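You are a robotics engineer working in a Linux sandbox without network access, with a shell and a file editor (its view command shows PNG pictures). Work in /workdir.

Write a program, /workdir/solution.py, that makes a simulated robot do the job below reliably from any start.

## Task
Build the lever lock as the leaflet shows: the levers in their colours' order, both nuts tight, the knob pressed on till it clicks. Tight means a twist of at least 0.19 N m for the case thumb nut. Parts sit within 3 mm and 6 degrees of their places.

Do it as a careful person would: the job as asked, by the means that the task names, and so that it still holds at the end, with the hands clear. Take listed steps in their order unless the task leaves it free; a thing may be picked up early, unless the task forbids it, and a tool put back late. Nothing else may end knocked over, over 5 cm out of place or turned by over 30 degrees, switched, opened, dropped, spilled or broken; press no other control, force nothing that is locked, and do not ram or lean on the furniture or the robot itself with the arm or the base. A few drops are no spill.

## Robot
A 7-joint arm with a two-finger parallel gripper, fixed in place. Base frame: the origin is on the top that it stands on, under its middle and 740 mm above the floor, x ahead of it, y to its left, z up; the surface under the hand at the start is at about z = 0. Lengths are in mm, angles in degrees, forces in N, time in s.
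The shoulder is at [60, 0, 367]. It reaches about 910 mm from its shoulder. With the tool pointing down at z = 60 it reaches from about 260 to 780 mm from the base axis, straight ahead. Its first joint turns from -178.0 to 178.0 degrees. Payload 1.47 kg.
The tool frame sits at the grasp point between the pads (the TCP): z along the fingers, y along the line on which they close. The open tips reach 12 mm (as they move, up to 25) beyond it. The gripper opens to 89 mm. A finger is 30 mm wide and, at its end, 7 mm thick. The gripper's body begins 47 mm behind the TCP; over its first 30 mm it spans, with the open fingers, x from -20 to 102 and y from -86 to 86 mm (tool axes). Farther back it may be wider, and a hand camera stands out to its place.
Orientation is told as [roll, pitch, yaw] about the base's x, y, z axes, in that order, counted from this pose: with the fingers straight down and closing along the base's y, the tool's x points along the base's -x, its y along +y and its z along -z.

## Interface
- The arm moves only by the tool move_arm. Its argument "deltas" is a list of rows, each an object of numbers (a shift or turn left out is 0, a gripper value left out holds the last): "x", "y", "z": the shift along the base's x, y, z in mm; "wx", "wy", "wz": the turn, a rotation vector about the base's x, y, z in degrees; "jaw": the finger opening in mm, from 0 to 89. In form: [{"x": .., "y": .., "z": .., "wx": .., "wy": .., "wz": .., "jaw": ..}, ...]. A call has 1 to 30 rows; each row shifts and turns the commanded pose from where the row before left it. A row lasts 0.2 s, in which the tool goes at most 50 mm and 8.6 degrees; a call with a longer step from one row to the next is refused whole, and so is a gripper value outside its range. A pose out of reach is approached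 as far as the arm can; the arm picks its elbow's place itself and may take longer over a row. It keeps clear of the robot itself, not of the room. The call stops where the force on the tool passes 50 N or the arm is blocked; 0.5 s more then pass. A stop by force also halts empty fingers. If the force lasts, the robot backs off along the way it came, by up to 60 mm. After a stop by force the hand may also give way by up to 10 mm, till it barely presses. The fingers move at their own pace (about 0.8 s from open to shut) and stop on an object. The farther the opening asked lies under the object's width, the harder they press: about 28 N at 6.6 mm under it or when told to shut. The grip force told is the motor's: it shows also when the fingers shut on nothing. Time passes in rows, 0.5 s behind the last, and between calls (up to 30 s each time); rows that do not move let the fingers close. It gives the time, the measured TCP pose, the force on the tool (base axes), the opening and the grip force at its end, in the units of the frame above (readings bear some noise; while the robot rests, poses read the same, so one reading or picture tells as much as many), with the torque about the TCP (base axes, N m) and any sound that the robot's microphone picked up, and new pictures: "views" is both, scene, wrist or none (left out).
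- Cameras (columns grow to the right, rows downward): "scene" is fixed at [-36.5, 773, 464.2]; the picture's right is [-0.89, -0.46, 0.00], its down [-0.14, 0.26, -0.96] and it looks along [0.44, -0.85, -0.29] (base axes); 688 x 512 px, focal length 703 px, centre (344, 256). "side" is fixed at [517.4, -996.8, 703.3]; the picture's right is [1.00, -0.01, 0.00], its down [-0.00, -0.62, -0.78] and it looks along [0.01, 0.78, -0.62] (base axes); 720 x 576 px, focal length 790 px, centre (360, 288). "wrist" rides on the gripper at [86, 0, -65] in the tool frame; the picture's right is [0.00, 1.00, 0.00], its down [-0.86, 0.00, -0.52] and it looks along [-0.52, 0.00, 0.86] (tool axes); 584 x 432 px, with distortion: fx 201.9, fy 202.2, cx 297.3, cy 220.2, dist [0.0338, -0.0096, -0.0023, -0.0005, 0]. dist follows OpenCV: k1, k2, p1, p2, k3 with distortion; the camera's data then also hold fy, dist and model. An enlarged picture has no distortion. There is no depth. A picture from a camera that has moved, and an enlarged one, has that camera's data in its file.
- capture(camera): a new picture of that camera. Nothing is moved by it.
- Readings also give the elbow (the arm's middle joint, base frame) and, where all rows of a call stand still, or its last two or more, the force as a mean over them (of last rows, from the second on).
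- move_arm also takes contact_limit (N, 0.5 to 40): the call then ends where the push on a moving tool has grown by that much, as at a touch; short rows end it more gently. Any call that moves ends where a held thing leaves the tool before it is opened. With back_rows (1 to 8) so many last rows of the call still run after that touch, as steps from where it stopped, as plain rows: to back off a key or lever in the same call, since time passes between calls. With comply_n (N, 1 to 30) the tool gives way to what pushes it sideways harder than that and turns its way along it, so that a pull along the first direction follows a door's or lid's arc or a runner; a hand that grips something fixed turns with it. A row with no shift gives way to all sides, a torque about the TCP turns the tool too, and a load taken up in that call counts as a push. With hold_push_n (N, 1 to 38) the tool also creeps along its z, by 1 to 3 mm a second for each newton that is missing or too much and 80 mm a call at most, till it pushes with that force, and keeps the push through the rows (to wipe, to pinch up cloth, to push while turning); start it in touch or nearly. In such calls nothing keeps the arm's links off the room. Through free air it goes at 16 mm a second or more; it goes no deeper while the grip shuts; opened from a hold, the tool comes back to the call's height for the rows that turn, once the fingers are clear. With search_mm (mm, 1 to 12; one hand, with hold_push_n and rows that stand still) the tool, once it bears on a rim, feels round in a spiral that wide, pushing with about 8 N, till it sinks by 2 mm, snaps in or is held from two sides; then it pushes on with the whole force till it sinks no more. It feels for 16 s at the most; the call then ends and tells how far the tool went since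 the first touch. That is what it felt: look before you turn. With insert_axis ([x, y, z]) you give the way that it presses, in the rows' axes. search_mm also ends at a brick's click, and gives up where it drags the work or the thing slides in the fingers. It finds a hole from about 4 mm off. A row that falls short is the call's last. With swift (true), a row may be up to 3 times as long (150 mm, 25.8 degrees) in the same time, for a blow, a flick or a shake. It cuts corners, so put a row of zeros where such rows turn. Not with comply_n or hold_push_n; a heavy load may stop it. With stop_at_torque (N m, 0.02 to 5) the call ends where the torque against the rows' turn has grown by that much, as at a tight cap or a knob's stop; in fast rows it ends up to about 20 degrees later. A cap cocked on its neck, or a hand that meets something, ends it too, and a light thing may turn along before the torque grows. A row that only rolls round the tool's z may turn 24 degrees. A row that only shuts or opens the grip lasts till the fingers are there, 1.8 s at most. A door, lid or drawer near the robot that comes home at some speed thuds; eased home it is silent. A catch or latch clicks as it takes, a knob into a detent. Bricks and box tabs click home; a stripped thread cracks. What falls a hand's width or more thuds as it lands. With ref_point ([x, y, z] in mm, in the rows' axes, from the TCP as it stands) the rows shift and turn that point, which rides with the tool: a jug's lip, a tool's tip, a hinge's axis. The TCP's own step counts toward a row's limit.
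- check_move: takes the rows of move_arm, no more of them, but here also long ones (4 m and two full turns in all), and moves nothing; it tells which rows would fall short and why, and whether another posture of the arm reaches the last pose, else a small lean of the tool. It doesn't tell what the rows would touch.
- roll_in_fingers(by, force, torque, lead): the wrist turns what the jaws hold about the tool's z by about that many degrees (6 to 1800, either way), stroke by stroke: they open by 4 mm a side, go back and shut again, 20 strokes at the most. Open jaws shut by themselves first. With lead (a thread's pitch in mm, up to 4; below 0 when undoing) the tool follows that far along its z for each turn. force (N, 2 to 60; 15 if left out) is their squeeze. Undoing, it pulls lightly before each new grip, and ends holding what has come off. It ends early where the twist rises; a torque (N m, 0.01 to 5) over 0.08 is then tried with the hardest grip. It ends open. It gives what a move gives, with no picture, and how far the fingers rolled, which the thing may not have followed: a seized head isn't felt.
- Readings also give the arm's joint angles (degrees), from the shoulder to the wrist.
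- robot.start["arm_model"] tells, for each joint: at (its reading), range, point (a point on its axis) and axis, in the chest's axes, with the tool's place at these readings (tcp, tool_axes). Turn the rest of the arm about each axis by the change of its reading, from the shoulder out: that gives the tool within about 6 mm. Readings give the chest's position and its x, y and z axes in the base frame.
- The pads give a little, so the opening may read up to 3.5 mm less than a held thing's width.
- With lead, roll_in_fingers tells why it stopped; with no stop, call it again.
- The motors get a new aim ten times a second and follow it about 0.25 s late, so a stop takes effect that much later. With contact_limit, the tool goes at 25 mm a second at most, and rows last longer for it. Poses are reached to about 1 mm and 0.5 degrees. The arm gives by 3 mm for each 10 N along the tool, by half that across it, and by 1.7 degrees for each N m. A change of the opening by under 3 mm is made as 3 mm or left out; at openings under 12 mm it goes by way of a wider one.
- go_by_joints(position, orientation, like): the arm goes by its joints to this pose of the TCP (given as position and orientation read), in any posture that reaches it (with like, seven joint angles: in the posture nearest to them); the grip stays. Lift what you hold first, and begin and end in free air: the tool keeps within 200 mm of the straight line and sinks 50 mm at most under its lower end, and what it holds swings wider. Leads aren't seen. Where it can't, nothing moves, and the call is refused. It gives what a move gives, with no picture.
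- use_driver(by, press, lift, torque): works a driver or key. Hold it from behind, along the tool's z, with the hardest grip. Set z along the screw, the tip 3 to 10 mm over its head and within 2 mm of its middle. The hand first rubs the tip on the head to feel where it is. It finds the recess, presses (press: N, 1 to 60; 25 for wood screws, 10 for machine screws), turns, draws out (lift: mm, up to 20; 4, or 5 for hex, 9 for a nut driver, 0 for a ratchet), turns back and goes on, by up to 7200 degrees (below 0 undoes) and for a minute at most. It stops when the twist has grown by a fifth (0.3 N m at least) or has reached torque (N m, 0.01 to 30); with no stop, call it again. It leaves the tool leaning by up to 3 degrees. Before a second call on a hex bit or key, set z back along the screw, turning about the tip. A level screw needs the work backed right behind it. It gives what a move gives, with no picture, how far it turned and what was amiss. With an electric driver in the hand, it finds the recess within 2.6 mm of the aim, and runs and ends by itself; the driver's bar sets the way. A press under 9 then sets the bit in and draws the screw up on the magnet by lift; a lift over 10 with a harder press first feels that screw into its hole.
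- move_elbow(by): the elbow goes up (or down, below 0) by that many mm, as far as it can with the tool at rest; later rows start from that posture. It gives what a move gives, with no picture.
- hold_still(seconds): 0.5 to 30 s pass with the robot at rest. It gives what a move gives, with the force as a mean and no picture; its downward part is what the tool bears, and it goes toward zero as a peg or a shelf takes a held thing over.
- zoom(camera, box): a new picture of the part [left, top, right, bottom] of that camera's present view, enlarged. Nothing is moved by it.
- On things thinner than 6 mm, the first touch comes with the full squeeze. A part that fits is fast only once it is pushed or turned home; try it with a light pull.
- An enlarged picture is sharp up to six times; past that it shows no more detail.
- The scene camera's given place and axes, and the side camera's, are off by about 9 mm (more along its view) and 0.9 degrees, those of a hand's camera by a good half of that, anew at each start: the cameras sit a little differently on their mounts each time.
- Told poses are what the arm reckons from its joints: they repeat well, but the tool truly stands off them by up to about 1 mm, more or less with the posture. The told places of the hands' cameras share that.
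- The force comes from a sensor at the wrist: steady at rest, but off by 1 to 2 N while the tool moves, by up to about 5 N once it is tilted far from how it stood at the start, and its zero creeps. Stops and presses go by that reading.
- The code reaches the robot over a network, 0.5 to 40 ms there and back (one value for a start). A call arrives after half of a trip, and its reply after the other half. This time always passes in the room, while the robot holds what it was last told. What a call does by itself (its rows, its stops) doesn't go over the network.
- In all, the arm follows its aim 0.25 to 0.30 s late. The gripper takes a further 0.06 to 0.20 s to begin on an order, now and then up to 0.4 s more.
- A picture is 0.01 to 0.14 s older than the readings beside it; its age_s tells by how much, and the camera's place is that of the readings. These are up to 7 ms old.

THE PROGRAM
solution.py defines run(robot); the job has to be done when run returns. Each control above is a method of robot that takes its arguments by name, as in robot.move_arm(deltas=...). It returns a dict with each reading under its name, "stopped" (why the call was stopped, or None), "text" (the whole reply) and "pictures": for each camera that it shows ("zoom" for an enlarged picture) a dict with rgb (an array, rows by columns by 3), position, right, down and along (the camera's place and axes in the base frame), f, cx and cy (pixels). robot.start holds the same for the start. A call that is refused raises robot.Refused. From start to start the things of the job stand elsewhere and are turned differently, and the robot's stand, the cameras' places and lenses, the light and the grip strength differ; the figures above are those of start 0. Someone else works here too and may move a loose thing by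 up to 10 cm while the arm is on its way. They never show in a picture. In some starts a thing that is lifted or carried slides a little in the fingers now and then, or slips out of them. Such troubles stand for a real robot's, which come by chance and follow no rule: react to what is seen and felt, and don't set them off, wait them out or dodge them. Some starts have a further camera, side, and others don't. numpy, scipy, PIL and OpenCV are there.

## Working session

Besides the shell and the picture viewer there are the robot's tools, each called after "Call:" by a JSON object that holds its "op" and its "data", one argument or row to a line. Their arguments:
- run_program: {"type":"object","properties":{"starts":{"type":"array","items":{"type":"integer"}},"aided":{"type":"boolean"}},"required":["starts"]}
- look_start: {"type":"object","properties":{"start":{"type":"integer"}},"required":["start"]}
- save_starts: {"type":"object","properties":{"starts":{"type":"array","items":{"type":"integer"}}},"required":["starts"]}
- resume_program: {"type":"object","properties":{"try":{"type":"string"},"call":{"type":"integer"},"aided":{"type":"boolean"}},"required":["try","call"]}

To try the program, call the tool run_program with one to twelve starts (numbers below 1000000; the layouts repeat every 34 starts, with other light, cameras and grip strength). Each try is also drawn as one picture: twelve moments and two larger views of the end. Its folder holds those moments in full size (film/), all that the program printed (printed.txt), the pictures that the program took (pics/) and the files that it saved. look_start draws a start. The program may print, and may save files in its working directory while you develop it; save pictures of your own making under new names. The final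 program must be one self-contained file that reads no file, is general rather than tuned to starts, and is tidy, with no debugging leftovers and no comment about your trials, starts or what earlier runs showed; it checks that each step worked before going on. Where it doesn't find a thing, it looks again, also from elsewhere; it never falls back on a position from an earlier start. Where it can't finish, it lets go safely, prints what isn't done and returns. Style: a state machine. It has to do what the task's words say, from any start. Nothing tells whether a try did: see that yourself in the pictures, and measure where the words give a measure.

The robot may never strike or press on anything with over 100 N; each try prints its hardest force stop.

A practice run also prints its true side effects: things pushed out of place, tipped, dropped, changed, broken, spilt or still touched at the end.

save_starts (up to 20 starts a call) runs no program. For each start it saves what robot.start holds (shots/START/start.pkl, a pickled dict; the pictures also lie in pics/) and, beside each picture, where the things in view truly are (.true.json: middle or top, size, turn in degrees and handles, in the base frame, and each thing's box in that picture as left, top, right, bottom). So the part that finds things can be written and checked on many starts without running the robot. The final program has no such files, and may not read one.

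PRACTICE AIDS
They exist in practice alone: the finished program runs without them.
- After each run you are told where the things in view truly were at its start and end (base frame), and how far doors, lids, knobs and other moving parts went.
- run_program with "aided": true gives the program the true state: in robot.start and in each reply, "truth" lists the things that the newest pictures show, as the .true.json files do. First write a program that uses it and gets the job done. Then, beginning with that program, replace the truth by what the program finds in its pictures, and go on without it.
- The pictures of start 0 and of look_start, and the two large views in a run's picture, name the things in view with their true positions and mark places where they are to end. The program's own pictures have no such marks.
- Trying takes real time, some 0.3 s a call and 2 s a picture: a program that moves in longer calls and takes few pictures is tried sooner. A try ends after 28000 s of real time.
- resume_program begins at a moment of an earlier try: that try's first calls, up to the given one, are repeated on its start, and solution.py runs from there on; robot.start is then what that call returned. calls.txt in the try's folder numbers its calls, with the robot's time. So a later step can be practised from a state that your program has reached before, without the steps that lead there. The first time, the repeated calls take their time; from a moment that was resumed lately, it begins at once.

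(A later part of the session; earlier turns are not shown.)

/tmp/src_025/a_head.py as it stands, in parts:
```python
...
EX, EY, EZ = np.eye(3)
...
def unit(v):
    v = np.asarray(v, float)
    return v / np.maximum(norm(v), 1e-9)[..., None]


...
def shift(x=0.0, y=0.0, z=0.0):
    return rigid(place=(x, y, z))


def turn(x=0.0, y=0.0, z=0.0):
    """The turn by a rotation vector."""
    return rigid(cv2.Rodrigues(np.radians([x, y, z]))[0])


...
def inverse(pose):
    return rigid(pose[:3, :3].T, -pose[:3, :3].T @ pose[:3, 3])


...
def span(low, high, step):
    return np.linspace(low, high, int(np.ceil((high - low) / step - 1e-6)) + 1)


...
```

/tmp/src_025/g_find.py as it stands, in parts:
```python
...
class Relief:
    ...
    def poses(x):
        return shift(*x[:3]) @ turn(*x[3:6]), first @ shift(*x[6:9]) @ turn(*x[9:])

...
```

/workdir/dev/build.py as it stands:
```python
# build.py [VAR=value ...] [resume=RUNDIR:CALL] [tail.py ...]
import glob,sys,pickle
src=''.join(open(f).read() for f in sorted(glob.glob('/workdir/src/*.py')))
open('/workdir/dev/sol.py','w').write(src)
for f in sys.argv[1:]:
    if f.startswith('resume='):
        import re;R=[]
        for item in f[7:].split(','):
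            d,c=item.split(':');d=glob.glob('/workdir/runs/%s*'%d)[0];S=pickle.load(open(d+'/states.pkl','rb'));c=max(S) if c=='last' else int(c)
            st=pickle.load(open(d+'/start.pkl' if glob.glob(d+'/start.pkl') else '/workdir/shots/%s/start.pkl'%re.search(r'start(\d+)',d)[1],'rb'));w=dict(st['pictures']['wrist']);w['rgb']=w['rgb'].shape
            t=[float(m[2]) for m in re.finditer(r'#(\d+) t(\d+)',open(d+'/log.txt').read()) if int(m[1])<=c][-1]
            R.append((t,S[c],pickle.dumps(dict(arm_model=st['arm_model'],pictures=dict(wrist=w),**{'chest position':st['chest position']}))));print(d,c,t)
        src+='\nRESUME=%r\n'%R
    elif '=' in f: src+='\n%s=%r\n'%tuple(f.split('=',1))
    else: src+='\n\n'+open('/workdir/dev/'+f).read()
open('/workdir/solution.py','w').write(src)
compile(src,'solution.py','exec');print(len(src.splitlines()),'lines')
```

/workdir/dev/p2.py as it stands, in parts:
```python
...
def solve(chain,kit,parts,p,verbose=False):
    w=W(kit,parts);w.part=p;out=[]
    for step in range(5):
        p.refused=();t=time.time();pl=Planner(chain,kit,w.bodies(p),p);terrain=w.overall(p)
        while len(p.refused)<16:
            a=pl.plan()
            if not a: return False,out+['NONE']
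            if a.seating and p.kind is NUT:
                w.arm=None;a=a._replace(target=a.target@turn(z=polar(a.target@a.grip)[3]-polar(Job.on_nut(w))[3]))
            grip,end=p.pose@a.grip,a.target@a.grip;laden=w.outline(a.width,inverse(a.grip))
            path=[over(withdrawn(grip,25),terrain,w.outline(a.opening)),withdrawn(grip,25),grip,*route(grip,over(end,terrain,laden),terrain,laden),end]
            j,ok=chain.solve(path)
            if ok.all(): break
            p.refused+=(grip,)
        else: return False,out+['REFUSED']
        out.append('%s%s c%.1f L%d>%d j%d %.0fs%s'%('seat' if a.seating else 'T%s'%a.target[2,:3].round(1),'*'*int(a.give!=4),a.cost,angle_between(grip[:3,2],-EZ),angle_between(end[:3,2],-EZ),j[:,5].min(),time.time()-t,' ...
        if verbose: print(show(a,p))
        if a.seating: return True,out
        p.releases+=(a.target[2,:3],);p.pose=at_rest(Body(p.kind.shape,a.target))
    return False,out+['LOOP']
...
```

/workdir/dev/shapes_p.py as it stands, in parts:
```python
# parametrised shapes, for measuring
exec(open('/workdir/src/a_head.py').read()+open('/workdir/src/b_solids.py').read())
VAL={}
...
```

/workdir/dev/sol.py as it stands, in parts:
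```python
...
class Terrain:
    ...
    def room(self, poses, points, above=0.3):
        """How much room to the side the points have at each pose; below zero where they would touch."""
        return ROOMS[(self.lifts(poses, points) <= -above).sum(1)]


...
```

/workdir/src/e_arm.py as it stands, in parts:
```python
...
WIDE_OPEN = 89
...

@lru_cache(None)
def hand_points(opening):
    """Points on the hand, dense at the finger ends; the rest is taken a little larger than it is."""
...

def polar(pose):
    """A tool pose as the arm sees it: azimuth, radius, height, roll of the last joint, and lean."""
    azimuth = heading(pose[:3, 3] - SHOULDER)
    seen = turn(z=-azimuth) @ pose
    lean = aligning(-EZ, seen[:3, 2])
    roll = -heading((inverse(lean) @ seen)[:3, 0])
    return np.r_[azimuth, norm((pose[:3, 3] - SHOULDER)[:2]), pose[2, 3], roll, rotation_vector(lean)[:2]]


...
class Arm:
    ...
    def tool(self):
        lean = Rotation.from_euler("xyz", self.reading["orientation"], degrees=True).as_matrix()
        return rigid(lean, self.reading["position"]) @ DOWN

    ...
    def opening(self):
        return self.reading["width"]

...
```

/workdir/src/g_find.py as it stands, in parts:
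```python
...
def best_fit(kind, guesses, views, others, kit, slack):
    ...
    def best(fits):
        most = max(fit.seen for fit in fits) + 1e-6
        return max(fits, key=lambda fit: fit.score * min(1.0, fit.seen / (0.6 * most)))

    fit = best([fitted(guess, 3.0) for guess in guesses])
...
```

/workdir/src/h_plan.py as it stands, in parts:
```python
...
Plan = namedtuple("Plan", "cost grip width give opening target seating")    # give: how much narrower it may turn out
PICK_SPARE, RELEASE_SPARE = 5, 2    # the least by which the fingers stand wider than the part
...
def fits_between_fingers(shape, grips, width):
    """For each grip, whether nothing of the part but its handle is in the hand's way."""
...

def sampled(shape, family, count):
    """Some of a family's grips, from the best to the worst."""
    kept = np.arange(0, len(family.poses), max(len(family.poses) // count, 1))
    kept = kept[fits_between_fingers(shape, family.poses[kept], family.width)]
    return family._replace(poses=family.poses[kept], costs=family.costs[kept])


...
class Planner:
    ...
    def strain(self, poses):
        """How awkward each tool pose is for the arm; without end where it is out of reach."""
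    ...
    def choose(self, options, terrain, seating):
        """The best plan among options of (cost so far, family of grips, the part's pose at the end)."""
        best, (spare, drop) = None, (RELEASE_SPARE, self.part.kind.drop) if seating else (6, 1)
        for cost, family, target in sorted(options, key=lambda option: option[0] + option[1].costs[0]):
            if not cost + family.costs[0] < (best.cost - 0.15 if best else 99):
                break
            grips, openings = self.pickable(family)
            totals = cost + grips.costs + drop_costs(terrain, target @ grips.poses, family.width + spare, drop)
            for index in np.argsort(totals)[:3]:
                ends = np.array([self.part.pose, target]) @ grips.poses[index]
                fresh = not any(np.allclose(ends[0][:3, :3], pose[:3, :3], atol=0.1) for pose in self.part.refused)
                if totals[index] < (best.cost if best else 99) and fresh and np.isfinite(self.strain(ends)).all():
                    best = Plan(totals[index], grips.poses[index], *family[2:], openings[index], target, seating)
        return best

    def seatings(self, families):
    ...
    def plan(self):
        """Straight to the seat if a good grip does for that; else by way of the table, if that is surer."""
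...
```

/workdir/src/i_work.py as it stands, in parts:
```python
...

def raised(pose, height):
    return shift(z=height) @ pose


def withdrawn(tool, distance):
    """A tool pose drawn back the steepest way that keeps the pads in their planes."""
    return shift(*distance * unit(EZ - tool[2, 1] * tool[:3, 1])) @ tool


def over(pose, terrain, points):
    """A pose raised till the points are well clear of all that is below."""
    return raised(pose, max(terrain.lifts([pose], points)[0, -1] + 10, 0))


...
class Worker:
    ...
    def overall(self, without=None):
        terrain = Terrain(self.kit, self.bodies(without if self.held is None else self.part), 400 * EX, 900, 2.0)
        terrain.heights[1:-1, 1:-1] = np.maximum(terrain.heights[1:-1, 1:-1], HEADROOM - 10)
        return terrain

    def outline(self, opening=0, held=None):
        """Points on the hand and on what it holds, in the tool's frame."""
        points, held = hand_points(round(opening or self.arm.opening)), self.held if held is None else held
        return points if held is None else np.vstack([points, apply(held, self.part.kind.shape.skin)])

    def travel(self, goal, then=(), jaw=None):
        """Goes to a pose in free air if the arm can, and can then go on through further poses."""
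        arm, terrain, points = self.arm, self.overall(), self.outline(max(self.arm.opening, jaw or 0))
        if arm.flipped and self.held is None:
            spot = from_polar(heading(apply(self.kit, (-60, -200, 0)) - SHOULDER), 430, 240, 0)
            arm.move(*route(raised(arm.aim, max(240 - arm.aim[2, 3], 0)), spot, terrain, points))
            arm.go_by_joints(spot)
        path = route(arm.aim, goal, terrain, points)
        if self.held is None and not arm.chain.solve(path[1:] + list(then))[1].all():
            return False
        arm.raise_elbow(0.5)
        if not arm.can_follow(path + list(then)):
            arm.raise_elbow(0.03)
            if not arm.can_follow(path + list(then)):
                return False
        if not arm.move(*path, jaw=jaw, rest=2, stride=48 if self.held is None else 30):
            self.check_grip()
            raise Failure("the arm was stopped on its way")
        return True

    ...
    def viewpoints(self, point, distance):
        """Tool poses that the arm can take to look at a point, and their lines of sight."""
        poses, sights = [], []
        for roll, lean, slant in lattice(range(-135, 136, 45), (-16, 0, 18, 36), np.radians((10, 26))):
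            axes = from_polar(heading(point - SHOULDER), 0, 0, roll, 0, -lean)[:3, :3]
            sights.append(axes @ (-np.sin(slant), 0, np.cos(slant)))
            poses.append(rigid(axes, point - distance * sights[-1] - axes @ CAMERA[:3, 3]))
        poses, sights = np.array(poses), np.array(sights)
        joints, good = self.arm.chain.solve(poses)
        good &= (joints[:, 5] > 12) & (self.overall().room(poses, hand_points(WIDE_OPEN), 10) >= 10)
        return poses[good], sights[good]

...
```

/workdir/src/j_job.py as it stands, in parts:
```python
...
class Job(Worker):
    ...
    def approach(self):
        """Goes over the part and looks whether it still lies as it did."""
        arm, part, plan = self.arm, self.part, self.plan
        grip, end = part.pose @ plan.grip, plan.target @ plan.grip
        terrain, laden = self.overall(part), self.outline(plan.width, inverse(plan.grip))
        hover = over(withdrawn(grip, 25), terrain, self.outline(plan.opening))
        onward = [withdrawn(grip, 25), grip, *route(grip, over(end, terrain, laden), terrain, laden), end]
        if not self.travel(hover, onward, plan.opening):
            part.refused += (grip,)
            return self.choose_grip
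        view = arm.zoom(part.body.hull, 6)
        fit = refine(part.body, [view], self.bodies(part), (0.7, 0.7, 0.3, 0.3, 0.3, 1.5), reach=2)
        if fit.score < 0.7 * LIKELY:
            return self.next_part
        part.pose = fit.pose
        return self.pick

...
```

```bash
cd /workdir && dev/E <<'E'
sub('src/g_find.py','''        most = max(fit.seen for fit in fits) + 1e-6
        return max(fits, key=lambda fit: fit.score * min(1.0, fit.seen / (0.6 * most)))
''','''        return max(fits, key=lambda fit: fit.score * np.sqrt(fit.seen))
''')
sub('src/i_work.py','''def raised(pose, height):
    return shift(z=height) @ pose


def withdrawn(tool, distance):
    """A tool pose drawn back the steepest way that keeps the pads in their planes."""
    return shift(*distance * unit(EZ - tool[2, 1] * tool[:3, 1])) @ tool


''','',
'''        arm, terrain, points = self.arm, self.overall(), self.outline(max(self.arm.opening, jaw or 0))
''','''        arm, terrain = self.arm, self.overall()
        points = self.outline() if self.held is not None else mitten_points(round(max(arm.opening, jaw or 0)))
''','''self.overall().room(poses, hand_points(WIDE_OPEN), 10)''','''self.overall().room(poses, mitten_points(WIDE_OPEN), 10)''')
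sub('src/e_arm.py','''@lru_cache(None)
def hand_hull''','''def mitten_points(opening):
    """Points on the hand with the fingers anywhere up to this opening."""
    return np.vstack([hand_points(round(between)) for between in span(0, opening, 30)])


@lru_cache(None)
def hand_hull''','''def polar(pose):''','''def withdrawn(tool, distance):
    """A tool pose drawn back the steepest way that keeps the pads in their planes."""
    return shift(*distance * unit(EZ - tool[2, 1] * tool[:3, 1])) @ tool


def polar(pose):''')
sub('src/a_head.py','''def turn(x=0.0''','''def raised(pose, height):
    return shift(z=height) @ pose


def turn(x=0.0''')
sub('src/h_plan.py','''def sampled(''','''def slips_off(shape, pose, grip, width):
    """Whether the opened fingers can be drawn off a part without catching on it."""
    tools = [withdrawn(pose @ grip, distance) for distance in (15, 30, 45, 60)]
    return fits_between_fingers(shape, inverse(pose) @ tools, width + RELEASE_SPARE).all()


def sampled(''','''                ends = np.array([self.part.pose, target]) @ grips.poses[index]
                fresh = not any(np.allclose(ends[0][:3, :3], pose[:3, :3], atol=0.1) for pose in self.part.refused)
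                if totals[index] < (best.cost if best else 99) and fresh and np.isfinite(self.strain(ends)).all():
                    best = Plan(totals[index], grips.poses[index], *family[2:], openings[index], target, seating)
        return best
''','''                if totals[index] < (best.cost if best else 99) and self.serves(grips.poses[index], family.width, target):
                    best = Plan(totals[index], grips.poses[index], *family[2:], openings[index], target, seating)
        return best

    def serves(self, grip, width, target):
        """Whether a grip has not failed before, and can be taken and left again at both ends."""
        ends = np.array([self.part.pose, target])
        return (not any(np.allclose((ends[0] @ grip)[:3, :3], pose[:3, :3], atol=0.1) for pose in self.part.refused)
                and all(slips_off(self.shape, end, grip, width) for end in ends)
                and np.isfinite(self.strain(ends @ grip)).all())
''')
sub('src/j_job.py','''        terrain, laden = self.overall(part), self.outline(plan.width, inverse(plan.grip))
        hover = over(withdrawn(grip, 25), terrain, self.outline(plan.opening))
''','''        terrain, laden = self.overall(part), self.outline(plan.width, inverse(plan.grip))
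        hover = over(withdrawn(grip, 25), self.overall(), mitten_points(round(plan.opening)))
''')
E
sed -i 's/path=\[over(withdrawn(grip,25),terrain,w.outline(a.opening))/path=[over(withdrawn(grip,25),w.overall(),mitten_points(round(a.opening)))/' dev/p2.py
python3 dev/build.py && cd dev && (python3 p3.py 025_start8:keep 025_start22:keep 025_start19:keep 025_start6:follower 025_start14:curtain 024_start13:knob 025_start10:second 025_start28:first 025_start28:key 025_start28:spindle 025_start28:cover 025_start28:latch 025_start28:dead > /tmp/a.txt 2>&1 & python3 p2.py 2 8 keep > /tmp/b.txt 2>&1; wait; cat /tmp/a.txt /tmp/b.txt)
```

```text
2254 lines
ok  025_start8:keep [-1.  0. -0.] T[0 1 0.] c21.9 L29>59 j81 7s | T[0 0 1.] c11.4 L30>59 j68 5s | seat c2.4 L0>0 j30 1s mem 233
ok  025_start22:keep [-1.  0.  0.] T[ 0   1  -0.1] c21.6 L29>60 j38 4s | seat c9.3 L40>49 j80 5s mem 234
ok  025_start19:keep [-1.  0.  0.] T[ 0 -1  0.] c19.1 L30>60 j12 3s | seat c9.0 L29>59 j14 5s mem 242
ok  025_start6:follower [-1.   0.3 -0. ] T[-1   0.3 -0 ]* c24.6 L29>30 j16 2s | T[-0.4  0.1  0.9] c11.0 L30>37 j10 3s | seat c1.2 L0>0 j16 1s mem 248
ok  025_start14:curtain [-0.8 -0.6 -0. ] T[-1  0  0.] c17.9 L22>17 j18 5s | T[0 0 1.] c9.7 L60>30 j57 5s | seat c1.3 L0>0 j22 2s mem 248
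ok  024_start13:knob [ 0.  -0.1 -1. ] T[-0.5  0.9  0 ] c15.4 L56>40 j14 7s | seat c4.9 L48>39 j46 1s mem 248
ok  025_start10:second [-0.  1. -0.] T[0  0.5 0.9] c9.9 L30>29 j23 4s | seat c1.0 L0>0 j23 1s mem 248
ok  025_start28:first [-0. -0. -1.] T[-0.7  0.7 -0.1] c20.2 L59>22 j28 6s | T[-0.5  0.5  0.7] c11.3 L10>34 j31 4s | seat c1.0 L0>0 j26 1s mem 248
ok  025_start28:key [ 0. -0.  1.] seat c0.7 L0>0 j32 1s mem 248
ok  025_start28:spindle [ 0. -0.  1.] seat c0.8 L0>0 j25 0s mem 248
ok  025_start28:cover [-0.  0.  1.] seat c1.6 L9>10 j13 0s mem 248
ok  025_start28:latch [-0. -0.  1.] seat c2.6 L10>9 j13 1s mem 248
ok  025_start28:dead [-0. -0.  1.] seat c3.2 L10>9 j14 2s mem 248
ok  keep r420 up[ 1.  0. -0.] T[0. 1. 0.] c17.5 L39>50 j42 6s | seat c7.1 L50>39 j40 6s
ok  keep r494 up[-1. -0. -0.] T[ 0. -1.  0.] c19.5 L39>50 j45 4s | seat c7.0 L39>49 j4 5s
ok  keep r617 up[-0.  0.  1.] seat c2.3 L0>0 j27 1s
ok  keep r614 up[-0.  0. -1.] T[ 0. -1.  0.] c21.9 L30>60 j49 11s | seat c6.5 L49>40 j28 5s
ok  keep r587 up[-0.  0. -1.] T[ 0.   1.  -0.1] c21.1 L50>32 j39 9s | seat c6.5 L60>29 j56 5s
ok  keep r630 up[-1.  0. -0.] T[ 0. -1.  0.] c20.0 L30>60 j0 3s | seat c7.0 L39>49 j4 5s
ok  keep r549 up[1. 0. 0.] T[0.6 0.  0.8] c17.4 L0>52 j28 5s | seat c2.3 L0>0 j27 1s
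ok  keep r299 up[-0.  0.  1.] seat c3.2 L9>10 j13 1s
```

```bash
cd /workdir && dev/E <<'E'
sub('src/e_arm.py','''def mitten_points(opening):''','''@lru_cache(4)
def mitten_points(opening):''','''np.vstack([hand_points(round(between)) for between in span(0, opening, 30)])''','''np.unique(np.vstack([hand_points(round(between)) for between in span(0, opening, 30)]), axis=0)''')
E
python3 dev/build.py "STOP=keep" resume=025_start8:344,025_start22:535,025_start19:328 t_log.py
```

```text
/workdir/runs/025_start8 344 444.0
/workdir/runs/025_start22 535 725.0
/workdir/runs/025_start19 328 439.0
2341 lines
```

Call:
{"op": "resume_program", "data": {
  "try": "025_start8",
  "call": 344,
  "aided": true
}}

```text
start 8: the program ran to its end; ended at 576 s after 75 calls; force stops 0; side effects: none; picture: runs/027_start8/film.png
truly, at the start (base frame, mm): dead bolt middle [330.0, -132.0, 31.0], turned 56.0 degrees; red lock lever middle [340.0, 39.0, 21.0], turned -45.0 degrees; yellow lock lever middle [258.0, -43.0, 21.0], turned -45.0 degrees; green lock lever middle [381.0, 80.0, 21.0], turned -45.0 degrees; blue lock lever middle [217.0, -84.0, 21.0], turned -45.0 degrees; white lock lever middle [299.0, -2.0, 21.0], turned -45.0 degrees; key curtain middle [527.0, -513.0, 12.0], turned 7.0 degrees; latch follower middle [583.0, -385.0, 25.0], turned -45.0 degrees; latch bolt middle [613.0, -119.0, 20.0], turned 147.0 degrees; bolt keep middle [421.0, -402.0, 15.0], turned -133.0 degrees; clear lock cover middle [698.0, -295.0, 27.0], turned -45.0 degrees; knob spindle middle [428.0, -293.0, 41.0], turned -45.0 degrees; bit key middle [474.0, -339.0, 53.0], turned -45.0 degrees; case thumb nut middle [322.0, -331.0, 7.0], turned -84.0 degrees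; case thumb nut middle [354.0, -257.0, 18.0], turned 119.0 degrees; door knob middle [677.0, -430.0, 33.0], turned -83.0 degrees
truly, at the end (base frame, mm): dead bolt middle [483.0, -213.0, 46.0], turned -45.0 degrees; red lock lever middle [467.0, -197.0, 38.0], turned -45.0 degrees; yellow lock lever middle [467.0, -197.0, 41.0], turned -45.0 degrees; green lock lever middle [467.0, -197.0, 44.0], turned -45.0 degrees; blue lock lever middle [467.0, -196.0, 47.0], turned -45.0 degrees; white lock lever middle [466.0, -197.0, 50.0], turned -45.0 degrees; key curtain middle [493.0, -183.0, 45.0], turned -45.0 degrees; latch follower middle [469.0, -128.0, 47.0], turned -45.0 degrees; latch bolt middle [528.0, -176.0, 42.0], turned -45.0 degrees; bolt keep middle [545.0, -241.0, 45.0], turned -45.0 degrees; clear lock cover middle [698.0, -295.0, 27.0], turned -45.0 degrees; knob spindle middle [428.0, -293.0, 41.0], turned -45.0 degrees; bit key middle [474.0, -339.0, 53.0], turned -45.0 degrees; case thumb nut middle [322.0, -331.0, 7.0], turned -84.0 degrees; case thumb nut middle [354.0, -257.0, 18.0], turned 119.0 degrees; door knob middle [677.0, -430.0, 33.0], turned -83.0 degrees
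kit [480.5 -176.9 0.0] -45.0
Not done: cover, first nut, second nut, spindle, knob, key
```

Call:
{"op": "resume_program", "data": {
  "try": "025_start22",
  "call": 535,
  "aided": true
}}

```text
start 22: the program ran to its end; ended at 847 s after 79 calls; force stops 0; side effects: none; picture: runs/028_start22/film.png
truly, at the start (base frame, mm): dead bolt middle [281.0, -23.0, 31.0], turned 45.0 degrees; red lock lever middle [305.0, 145.0, 21.0], turned -45.0 degrees; yellow lock lever middle [223.0, 63.0, 21.0], turned -45.0 degrees; green lock lever middle [346.0, 186.0, 21.0], turned -45.0 degrees; blue lock lever middle [182.0, 22.0, 21.0], turned -45.0 degrees; white lock lever middle [264.0, 104.0, 21.0], turned -45.0 degrees; key curtain middle [513.0, -237.0, 23.0], turned -45.0 degrees; latch follower middle [548.0, -279.0, 25.0], turned -45.0 degrees; latch bolt middle [389.0, 85.0, 20.0], turned 45.0 degrees; bolt keep middle [483.0, -385.0, 15.0], turned 52.0 degrees; clear lock cover middle [663.0, -189.0, 27.0], turned -45.0 degrees; knob spindle middle [392.0, -187.0, 41.0], turned -45.0 degrees; bit key middle [438.0, -233.0, 53.0], turned -45.0 degrees; case thumb nut middle [227.0, -211.0, 7.0], turned 177.0 degrees; case thumb nut middle [288.0, -80.0, 18.0], turned 70.0 degrees; door knob middle [608.0, -311.0, 33.0], turned -45.0 degrees
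truly, at the end (base frame, mm): dead bolt middle [447.0, -107.0, 46.0], turned -45.0 degrees; red lock lever middle [431.0, -90.0, 38.0], turned -46.0 degrees; yellow lock lever middle [431.0, -90.0, 41.0], turned -45.0 degrees; green lock lever middle [432.0, -90.0, 44.0], turned -45.0 degrees; blue lock lever middle [431.0, -90.0, 47.0], turned -45.0 degrees; white lock lever middle [431.0, -91.0, 50.0], turned -45.0 degrees; key curtain middle [458.0, -77.0, 45.0], turned -45.0 degrees; latch follower middle [434.0, -22.0, 47.0], turned -45.0 degrees; latch bolt middle [492.0, -70.0, 42.0], turned -45.0 degrees; bolt keep middle [510.0, -135.0, 45.0], turned -45.0 degrees; clear lock cover middle [663.0, -189.0, 27.0], turned -45.0 degrees; knob spindle middle [392.0, -187.0, 41.0], turned -45.0 degrees; bit key middle [438.0, -233.0, 53.0], turned -45.0 degrees; case thumb nut middle [227.0, -211.0, 7.0], turned 177.0 degrees; case thumb nut middle [288.0, -80.0, 18.0], turned 70.0 degrees; door knob middle [608.0, -311.0, 33.0], turned -45.0 degrees
kit [445.4 -70.3 0.0] -45.2
Not done: cover, first nut, second nut, spindle, knob, key
```

```bash
cd /workdir && python3 dev/build.py t_log.py && cp -r src /tmp/src_029
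```

```text
2337 lines
```

Call:
{"op": "run_program", "data": {
  "starts": [35,37,43,46,59,63,64,65]
}}

```text
start 35: the program ran to its end; ended at 991 s after 729 calls; force stops 0; side effects: none; picture: runs/029_start35/film.png
truly, at the start (base frame, mm): dead bolt middle [317.0, -129.0, 31.0], turned 45.0 degrees; red lock lever middle [340.0, 39.0, 21.0], turned -45.0 degrees; yellow lock lever middle [258.0, -43.0, 21.0], turned -45.0 degrees; green lock lever middle [381.0, 80.0, 21.0], turned -45.0 degrees; blue lock lever middle [217.0, -84.0, 21.0], turned -45.0 degrees; white lock lever middle [299.0, -2.0, 21.0], turned -45.0 degrees; key curtain middle [548.0, -343.0, 23.0], turned -45.0 degrees; latch follower middle [596.0, -494.0, 25.0], turned -64.0 degrees; latch bolt middle [480.0, -1.0, 20.0], turned -73.0 degrees; bolt keep middle [413.0, -414.0, 16.0], turned -152.0 degrees; clear lock cover middle [698.0, -295.0, 27.0], turned -45.0 degrees; knob spindle middle [428.0, -293.0, 41.0], turned -45.0 degrees; bit key middle [474.0, -339.0, 53.0], turned -45.0 degrees; case thumb nut middle [268.0, -278.0, 7.0], turned -104.0 degrees; case thumb nut middle [301.0, -231.0, 9.0], turned -47.0 degrees; door knob middle [643.0, -417.0, 33.0], turned -45.0 degrees
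truly, at the end (base frame, mm): dead bolt middle [482.0, -213.0, 46.0], turned -45.0 degrees; red lock lever middle [466.0, -197.0, 38.0], turned -45.0 degrees; yellow lock lever middle [466.0, -197.0, 41.0], turned -45.0 degrees; green lock lever middle [466.0, -197.0, 44.0], turned -45.0 degrees; blue lock lever middle [466.0, -197.0, 47.0], turned -45.0 degrees; white lock lever middle [466.0, -197.0, 50.0], turned -45.0 degrees; key curtain middle [493.0, -184.0, 45.0], turned -45.0 degrees; latch follower middle [468.0, -129.0, 47.0], turned -44.0 degrees; latch bolt middle [528.0, -176.0, 42.0], turned -45.0 degrees; bolt keep middle [544.0, -242.0, 45.0], turned -45.0 degrees; clear lock cover middle [479.0, -176.0, 68.0], turned -45.0 degrees; knob spindle middle [474.0, -123.0, 62.0], turned -44.0 degrees; bit key middle [492.0, -184.0, 75.0], turned -45.0 degrees; case thumb nut middle [520.0, -210.0, 72.0], turned 52.0 degrees; case thumb nut middle [417.0, -157.0, 72.0], turned -168.0 degrees; door knob middle [474.0, -123.0, 90.0], turned -14.0 degrees
kit [479.8 -176.7 0.0] -45.0
The lock is built.

start 37: the program ran to its end; ended at 1172 s after 877 calls; force stops 0; side effects: none; picture: runs/029_start37/film.png
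truly, at the start (base frame, mm): dead bolt middle [281.0, -164.0, 31.0], turned 45.0 degrees; red lock lever middle [305.0, 3.0, 21.0], turned -45.0 degrees; yellow lock lever middle [223.0, -79.0, 21.0], turned -45.0 degrees; green lock lever middle [346.0, 45.0, 21.0], turned -45.0 degrees; blue lock lever middle [182.0, -120.0, 21.0], turned -45.0 degrees; white lock lever middle [264.0, -38.0, 21.0], turned -45.0 degrees; key curtain middle [595.0, -514.0, 23.0], turned -111.0 degrees; latch follower middle [548.0, -421.0, 25.0], turned -45.0 degrees; latch bolt middle [389.0, -57.0, 20.0], turned 45.0 degrees; bolt keep middle [449.0, -457.0, 25.0], turned -35.0 degrees; clear lock cover middle [663.0, -330.0, 27.0], turned -45.0 degrees; knob spindle middle [392.0, -329.0, 41.0], turned -45.0 degrees; bit key middle [438.0, -375.0, 53.0], turned -45.0 degrees; case thumb nut middle [258.0, -256.0, 11.0], turned -45.0 degrees; case thumb nut middle [293.0, -364.0, 7.0], turned -123.0 degrees; door knob middle [608.0, -453.0, 33.0], turned -45.0 degrees
truly, at the end (base frame, mm): dead bolt middle [448.0, -248.0, 46.0], turned -45.0 degrees; red lock lever middle [432.0, -232.0, 38.0], turned -45.0 degrees; yellow lock lever middle [432.0, -232.0, 41.0], turned -44.0 degrees; green lock lever middle [432.0, -232.0, 44.0], turned -45.0 degrees; blue lock lever middle [432.0, -232.0, 47.0], turned -45.0 degrees; white lock lever middle [432.0, -232.0, 50.0], turned -46.0 degrees; key curtain middle [459.0, -219.0, 45.0], turned -46.0 degrees; latch follower middle [434.0, -164.0, 47.0], turned -46.0 degrees; latch bolt middle [493.0, -210.0, 42.0], turned -45.0 degrees; bolt keep middle [510.0, -276.0, 45.0], turned -45.0 degrees; clear lock cover middle [445.0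, -211.0, 68.0], turned -45.0 degrees; knob spindle middle [440.0, -158.0, 62.0], turned -45.0 degrees; bit key middle [458.0, -219.0, 75.0], turned -45.0 degrees; case thumb nut middle [383.0, -191.0, 72.0], turned 43.0 degrees; case thumb nut middle [485.0, -245.0, 72.0], turned 55.0 degrees; door knob middle [440.0, -158.0, 90.0], turned -24.0 degrees
Trouble: the fingers did not close on the latch bolt
kit [445.3 -211.5 -0.1] -45.0
The lock is built.

start 43: the program ran to its end; ended at 983 s after 710 calls; force stops 0; side effects: none; picture: runs/029_start43/film.png
truly, at the start (base frame, mm): dead bolt middle [281.0, -164.0, 31.0], turned 45.0 degrees; red lock lever middle [305.0, 3.0, 21.0], turned -45.0 degrees; yellow lock lever middle [223.0, -79.0, 21.0], turned -45.0 degrees; green lock lever middle [346.0, 45.0, 21.0], turned -45.0 degrees; blue lock lever middle [182.0, -120.0, 21.0], turned -45.0 degrees; white lock lever middle [264.0, -38.0, 21.0], turned -45.0 degrees; key curtain middle [513.0, -378.0, 23.0], turned -45.0 degrees; latch follower middle [571.0, -428.0, 25.0], turned 138.0 degrees; latch bolt middle [442.0, -18.0, 20.0], turned -46.0 degrees; bolt keep middle [507.0, -521.0, 24.0], turned -85.0 degrees; clear lock cover middle [663.0, -330.0, 27.0], turned -45.0 degrees; knob spindle middle [392.0, -329.0, 41.0], turned -45.0 degrees; bit key middle [438.0, -375.0, 53.0], turned -45.0 degrees; case thumb nut middle [330.0, -305.0, 18.0], turned -66.0 degrees; case thumb nut middle [207.0, -324.0, 7.0], turned -93.0 degrees; door knob middle [633.0, -465.0, 33.0], turned -27.0 degrees
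truly, at the end (base frame, mm): dead bolt middle [448.0, -249.0, 46.0], turned -45.0 degrees; red lock lever middle [432.0, -232.0, 38.0], turned -45.0 degrees; yellow lock lever middle [432.0, -233.0, 41.0], turned -45.0 degrees; green lock lever middle [432.0, -232.0, 44.0], turned -45.0 degrees; blue lock lever middle [432.0, -232.0, 47.0], turned -45.0 degrees; white lock lever middle [431.0, -232.0, 50.0], turned -45.0 degrees; key curtain middle [458.0, -219.0, 45.0], turned -44.0 degrees; latch follower middle [434.0, -164.0, 47.0], turned -44.0 degrees; latch bolt middle [492.0, -212.0, 42.0], turned -45.0 degrees; bolt keep middle [509.0, -277.0, 45.0], turned -45.0 degrees; clear lock cover middle [445.0, -211.0, 68.0], turned -45.0 degrees; knob spindle middle [440.0, -159.0, 62.0], turned -43.0 degrees; bit key middle [458.0, -219.0, 75.0], turned -45.0 degrees; case thumb nut middle [382.0, -192.0, 72.0], turned 100.0 degrees; case thumb nut middle [485.0, -245.0, 72.0], turned 96.0 degrees; door knob middle [440.0, -159.0, 90.0], turned 55.0 degrees
kit [444.6 -212.0 -0.1] -45.1
The lock is built.

start 46: the program ran to its end; ended at 1003 s after 734 calls; force stops 0; side effects: none; picture: runs/029_start46/film.png
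truly, at the start (base frame, mm): dead bolt middle [281.0, -235.0, 31.0], turned 45.0 degrees; red lock lever middle [305.0, -67.0, 21.0], turned -45.0 degrees; yellow lock lever middle [223.0, -149.0, 21.0], turned -45.0 degrees; green lock lever middle [346.0, -26.0, 21.0], turned -45.0 degrees; blue lock lever middle [182.0, -190.0, 21.0], turned -45.0 degrees; white lock lever middle [264.0, -108.0, 21.0], turned -45.0 degrees; key curtain middle [612.0, -587.0, 23.0], turned -94.0 degrees; latch follower middle [548.0, -491.0, 25.0], turned -45.0 degrees; latch bolt middle [389.0, -127.0, 20.0], turned 45.0 degrees; bolt keep middle [414.0, -559.0, 16.0], turned -104.0 degrees; clear lock cover middle [663.0, -401.0, 27.0], turned -45.0 degrees; knob spindle middle [392.0, -400.0, 41.0], turned -45.0 degrees; bit key middle [438.0, -445.0, 53.0], turned -45.0 degrees; case thumb nut middle [316.0, -484.0, 7.0], turned -25.0 degrees; case thumb nut middle [326.0, -322.0, 18.0], turned -177.0 degrees; door knob middle [610.0, -504.0, 33.0], turned 130.0 degrees
truly, at the end (base frame, mm): dead bolt middle [448.0, -319.0, 46.0], turned -45.0 degrees; red lock lever middle [432.0, -302.0, 38.0], turned -46.0 degrees; yellow lock lever middle [432.0, -302.0, 41.0], turned -45.0 degrees; green lock lever middle [432.0, -303.0, 44.0], turned -45.0 degrees; blue lock lever middle [432.0, -302.0, 47.0], turned -46.0 degrees; white lock lever middle [432.0, -303.0, 50.0], turned -46.0 degrees; key curtain middle [458.0, -289.0, 45.0], turned -46.0 degrees; latch follower middle [435.0, -234.0, 47.0], turned -44.0 degrees; latch bolt middle [493.0, -281.0, 42.0], turned -45.0 degrees; bolt keep middle [510.0, -347.0, 45.0], turned -45.0 degrees; clear lock cover middle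 [445.0, -282.0, 68.0], turned -45.0 degrees; knob spindle middle [440.0, -229.0, 62.0], turned -43.0 degrees; bit key middle [459.0, -289.0, 75.0], turned -45.0 degrees; case thumb nut middle [486.0, -315.0, 72.0], turned 135.0 degrees; case thumb nut middle [383.0, -262.0, 72.0], turned -50.0 degrees; door knob middle [440.0, -229.0, 90.0], turned 87.0 degrees
kit [445.5 -282.4 0.0] -45.1
The lock is built.

start 59: the program ran to its end; ended at 1053 s after 733 calls; force stops 0; side effects: none; picture: runs/029_start59/film.png
truly, at the start (base frame, mm): dead bolt middle [285.0, -84.0, 24.0], turned 46.0 degrees; red lock lever middle [268.0, -31.0, 21.0], turned -45.0 degrees; yellow lock lever middle [187.0, -114.0, 21.0], turned -45.0 degrees; green lock lever middle [310.0, 9.0, 21.0], turned -45.0 degrees; blue lock lever middle [146.0, -155.0, 21.0], turned -45.0 degrees; white lock lever middle [228.0, -72.0, 21.0], turned -45.0 degrees; key curtain middle [491.0, -570.0, 12.0], turned 44.0 degrees; latch follower middle [513.0, -456.0, 25.0], turned -45.0 degrees; latch bolt middle [354.0, -92.0, 20.0], turned 45.0 degrees; bolt keep middle [380.0, -499.0, 16.0], turned 72.0 degrees; clear lock cover middle [627.0, -366.0, 27.0], turned -45.0 degrees; knob spindle middle [357.0, -364.0, 41.0], turned -45.0 degrees; bit key middle [403.0, -410.0, 53.0], turned -45.0 degrees; case thumb nut middle [232.0, -327.0, 7.0], turned 40.0 degrees; case thumb nut middle [286.0, -293.0, 18.0], turned 92.0 degrees; door knob middle [603.0, -510.0, 33.0], turned 140.0 degrees
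truly, at the end (base frame, mm): dead bolt middle [413.0, -284.0, 46.0], turned -46.0 degrees; red lock lever middle [397.0, -267.0, 38.0], turned -45.0 degrees; yellow lock lever middle [396.0, -267.0, 41.0], turned -44.0 degrees; green lock lever middle [396.0, -268.0, 44.0], turned -45.0 degrees; blue lock lever middle [396.0, -268.0, 47.0], turned -45.0 degrees; white lock lever middle [396.0, -268.0, 50.0], turned -44.0 degrees; key curtain middle [423.0, -255.0, 45.0], turned -45.0 degrees; latch follower middle [399.0, -199.0, 47.0], turned -48.0 degrees; latch bolt middle [458.0, -247.0, 42.0], turned -45.0 degrees; bolt keep middle [474.0, -312.0, 45.0], turned -46.0 degrees; clear lock cover middle [410.0, -247.0, 68.0], turned -45.0 degrees; knob spindle middle [405.0, -193.0, 62.0], turned -48.0 degrees; bit key middle [424.0, -254.0, 75.0], turned -44.0 degrees; case thumb nut middle [450.0, -280.0, 72.0], turned -91.0 degrees; case thumb nut middle [347.0, -227.0, 72.0], turned -109.0 degrees; door knob middle [405.0, -193.0, 90.0], turned -135.0 degrees
kit [410.0 -246.8 0.1] -45.1
The lock is built.

start 63: the program ran to its end; ended at 1047 s after 745 calls; force stops 0; side effects: none; picture: runs/029_start63/film.png
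truly, at the start (base frame, mm): dead bolt middle [317.0, -58.0, 31.0], turned 45.0 degrees; red lock lever middle [340.0, 110.0, 21.0], turned -45.0 degrees; yellow lock lever middle [258.0, 28.0, 21.0], turned -45.0 degrees; green lock lever middle [381.0, 151.0, 21.0], turned -45.0 degrees; blue lock lever middle [217.0, -13.0, 21.0], turned -45.0 degrees; white lock lever middle [299.0, 69.0, 21.0], turned -45.0 degrees; key curtain middle [548.0, -272.0, 23.0], turned -45.0 degrees; latch follower middle [603.0, -416.0, 25.0], turned 106.0 degrees; latch bolt middle [424.0, 93.0, 20.0], turned 56.0 degrees; bolt keep middle [511.0, -404.0, 16.0], turned 48.0 degrees; clear lock cover middle [698.0, -224.0, 27.0], turned -45.0 degrees; knob spindle middle [428.0, -223.0, 41.0], turned -45.0 degrees; bit key middle [474.0, -269.0, 53.0], turned -45.0 degrees; case thumb nut middle [388.0, -329.0, 7.0], turned 99.0 degrees; case thumb nut middle [330.0, -252.0, 7.0], turned -94.0 degrees; door knob middle [749.0, -442.0, 21.0], turned -159.0 degrees
truly, at the end (base frame, mm): dead bolt middle [483.0, -142.0, 46.0], turned -45.0 degrees; red lock lever middle [466.0, -126.0, 38.0], turned -44.0 degrees; yellow lock lever middle [467.0, -126.0, 41.0], turned -44.0 degrees; green lock lever middle [467.0, -126.0, 44.0], turned -45.0 degrees; blue lock lever middle [467.0, -126.0, 47.0], turned -45.0 degrees; white lock lever middle [466.0, -127.0, 50.0], turned -44.0 degrees; key curtain middle [493.0, -113.0, 45.0], turned -47.0 degrees; latch follower middle [468.0, -58.0, 47.0], turned -45.0 degrees; latch bolt middle [527.0, -105.0, 42.0], turned -45.0 degrees; bolt keep middle [545.0, -171.0, 45.0], turned -44.0 degrees; clear lock cover middle [480.0,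 -106.0, 68.0], turned -45.0 degrees; knob spindle middle [474.0, -52.0, 62.0], turned -45.0 degrees; bit key middle [492.0, -113.0, 75.0], turned -45.0 degrees; case thumb nut middle [418.0, -86.0, 72.0], turned -87.0 degrees; case thumb nut middle [520.0, -139.0, 72.0], turned 54.0 degrees; door knob middle [474.0, -52.0, 90.0], turned -28.0 degrees
kit [480.0 -105.9 -0.0] -45.0
The lock is built.

start 64: the program ran to its end; ended at 1546 s after 1076 calls; force stops 0; side effects: none; picture: runs/029_start64/film.png
truly, at the start (base frame, mm): dead bolt middle [246.0, -199.0, 31.0], turned 45.0 degrees; red lock lever middle [269.0, -32.0, 21.0], turned -45.0 degrees; yellow lock lever middle [187.0, -114.0, 21.0], turned -45.0 degrees; green lock lever middle [310.0, 9.0, 21.0], turned -45.0 degrees; blue lock lever middle [146.0, -155.0, 21.0], turned -45.0 degrees; white lock lever middle [228.0, -73.0, 21.0], turned -45.0 degrees; key curtain middle [515.0, -450.0, 23.0], turned -136.0 degrees; latch follower middle [481.0, -583.0, 14.0], turned -79.0 degrees; latch bolt middle [412.0, -93.0, 20.0], turned 127.0 degrees; bolt keep middle [331.0, -478.0, 16.0], turned 58.0 degrees; clear lock cover middle [627.0, -366.0, 27.0], turned -45.0 degrees; knob spindle middle [357.0, -364.0, 41.0], turned -45.0 degrees; bit key middle [403.0, -410.0, 53.0], turned -45.0 degrees; case thumb nut middle [254.0, -388.0, 7.0], turned 19.0 degrees; case thumb nut middle [344.0, -412.0, 12.0], turned 133.0 degrees; door knob middle [573.0, -488.0, 33.0], turned -45.0 degrees
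truly, at the end (base frame, mm): dead bolt middle [412.0, -284.0, 46.0], turned -45.0 degrees; red lock lever middle [396.0, -267.0, 38.0], turned -45.0 degrees; yellow lock lever middle [395.0, -268.0, 41.0], turned -45.0 degrees; green lock lever middle [396.0, -268.0, 44.0], turned -45.0 degrees; blue lock lever middle [395.0, -268.0, 47.0], turned -45.0 degrees; white lock lever middle [396.0, -267.0, 50.0], turned -45.0 degrees; key curtain middle [422.0, -254.0, 45.0], turned -44.0 degrees; latch follower middle [398.0, -199.0, 47.0], turned -47.0 degrees; latch bolt middle [456.0, -247.0, 42.0], turned -45.0 degrees; bolt keep middle [474.0, -312.0, 45.0], turned -45.0 degrees; clear lock cover middle [409.0, -247.0, 68.0], turned -45.0 degrees; knob spindle middle [404.0, -194.0, 62.0], turned -48.0 degrees; bit key middle [422.0, -255.0, 75.0], turned -45.0 degrees; case thumb nut middle [449.0, -280.0, 72.0], turned 95.0 degrees; case thumb nut middle [347.0, -227.0, 72.0], turned -156.0 degrees; door knob middle [404.0, -194.0, 90.0], turned -28.0 degrees
Trouble: the yellow lever slipped
Trouble: the follower slipped
Trouble: the follower slipped
Trouble: the fingers met something on their way to the follower
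Trouble: the follower slipped
Trouble: the first nut slipped
kit [408.6 -247.1 -0.1] -45.1
The lock is built.

start 65: the program ran to its end; ended at 1060 s after 756 calls; force stops 0; side effects: none; picture: runs/029_start65/film.png
truly, at the start (base frame, mm): dead bolt middle [293.0, -37.0, 24.0], turned 44.0 degrees; red lock lever middle [340.0, 110.0, 21.0], turned -45.0 degrees; yellow lock lever middle [258.0, 28.0, 21.0], turned -45.0 degrees; green lock lever middle [381.0, 151.0, 21.0], turned -45.0 degrees; blue lock lever middle [217.0, -13.0, 21.0], turned -45.0 degrees; white lock lever middle [299.0, 69.0, 21.0], turned -45.0 degrees; key curtain middle [606.0, -404.0, 23.0], turned -16.0 degrees; latch follower middle [583.0, -315.0, 25.0], turned -45.0 degrees; latch bolt middle [546.0, 6.0, 20.0], turned 157.0 degrees; bolt keep middle [449.0, -364.0, 16.0], turned -95.0 degrees; clear lock cover middle [698.0, -224.0, 27.0], turned -45.0 degrees; knob spindle middle [428.0, -223.0, 41.0], turned -45.0 degrees; bit key middle [474.0, -269.0, 53.0], turned -45.0 degrees; case thumb nut middle [366.0, -258.0, 7.0], turned -172.0 degrees; case thumb nut middle [274.0, -272.0, 7.0], turned 135.0 degrees; door knob middle [686.0, -371.0, 33.0], turned 125.0 degrees
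truly, at the end (base frame, mm): dead bolt middle [484.0, -143.0, 46.0], turned -45.0 degrees; red lock lever middle [467.0, -126.0, 38.0], turned -46.0 degrees; yellow lock lever middle [467.0, -126.0, 41.0], turned -45.0 degrees; green lock lever middle [467.0, -126.0, 44.0], turned -45.0 degrees; blue lock lever middle [467.0, -127.0, 47.0], turned -45.0 degrees; white lock lever middle [467.0, -127.0, 50.0], turned -46.0 degrees; key curtain middle [494.0, -113.0, 45.0], turned -46.0 degrees; latch follower middle [469.0, -57.0, 47.0], turned -47.0 degrees; latch bolt middle [528.0, -105.0, 42.0], turned -45.0 degrees; bolt keep middle [546.0, -171.0, 45.0], turned -45.0 degrees; clear lock cover middle [481.0, -105.0, 68.0], turned -45.0 degrees; knob spindle middle [475.0, -52.0, 62.0], turned -48.0 degrees; bit key middle [494.0, -113.0, 75.0], turned -43.0 degrees; case thumb nut middle [521.0, -139.0, 72.0], turned -94.0 degrees; case thumb nut middle [418.0, -86.0, 72.0], turned -48.0 degrees; door knob middle [475.0, -52.0, 90.0], turned -171.0 degrees
kit [480.4 -106.2 0.0] -44.8
The lock is built.
```

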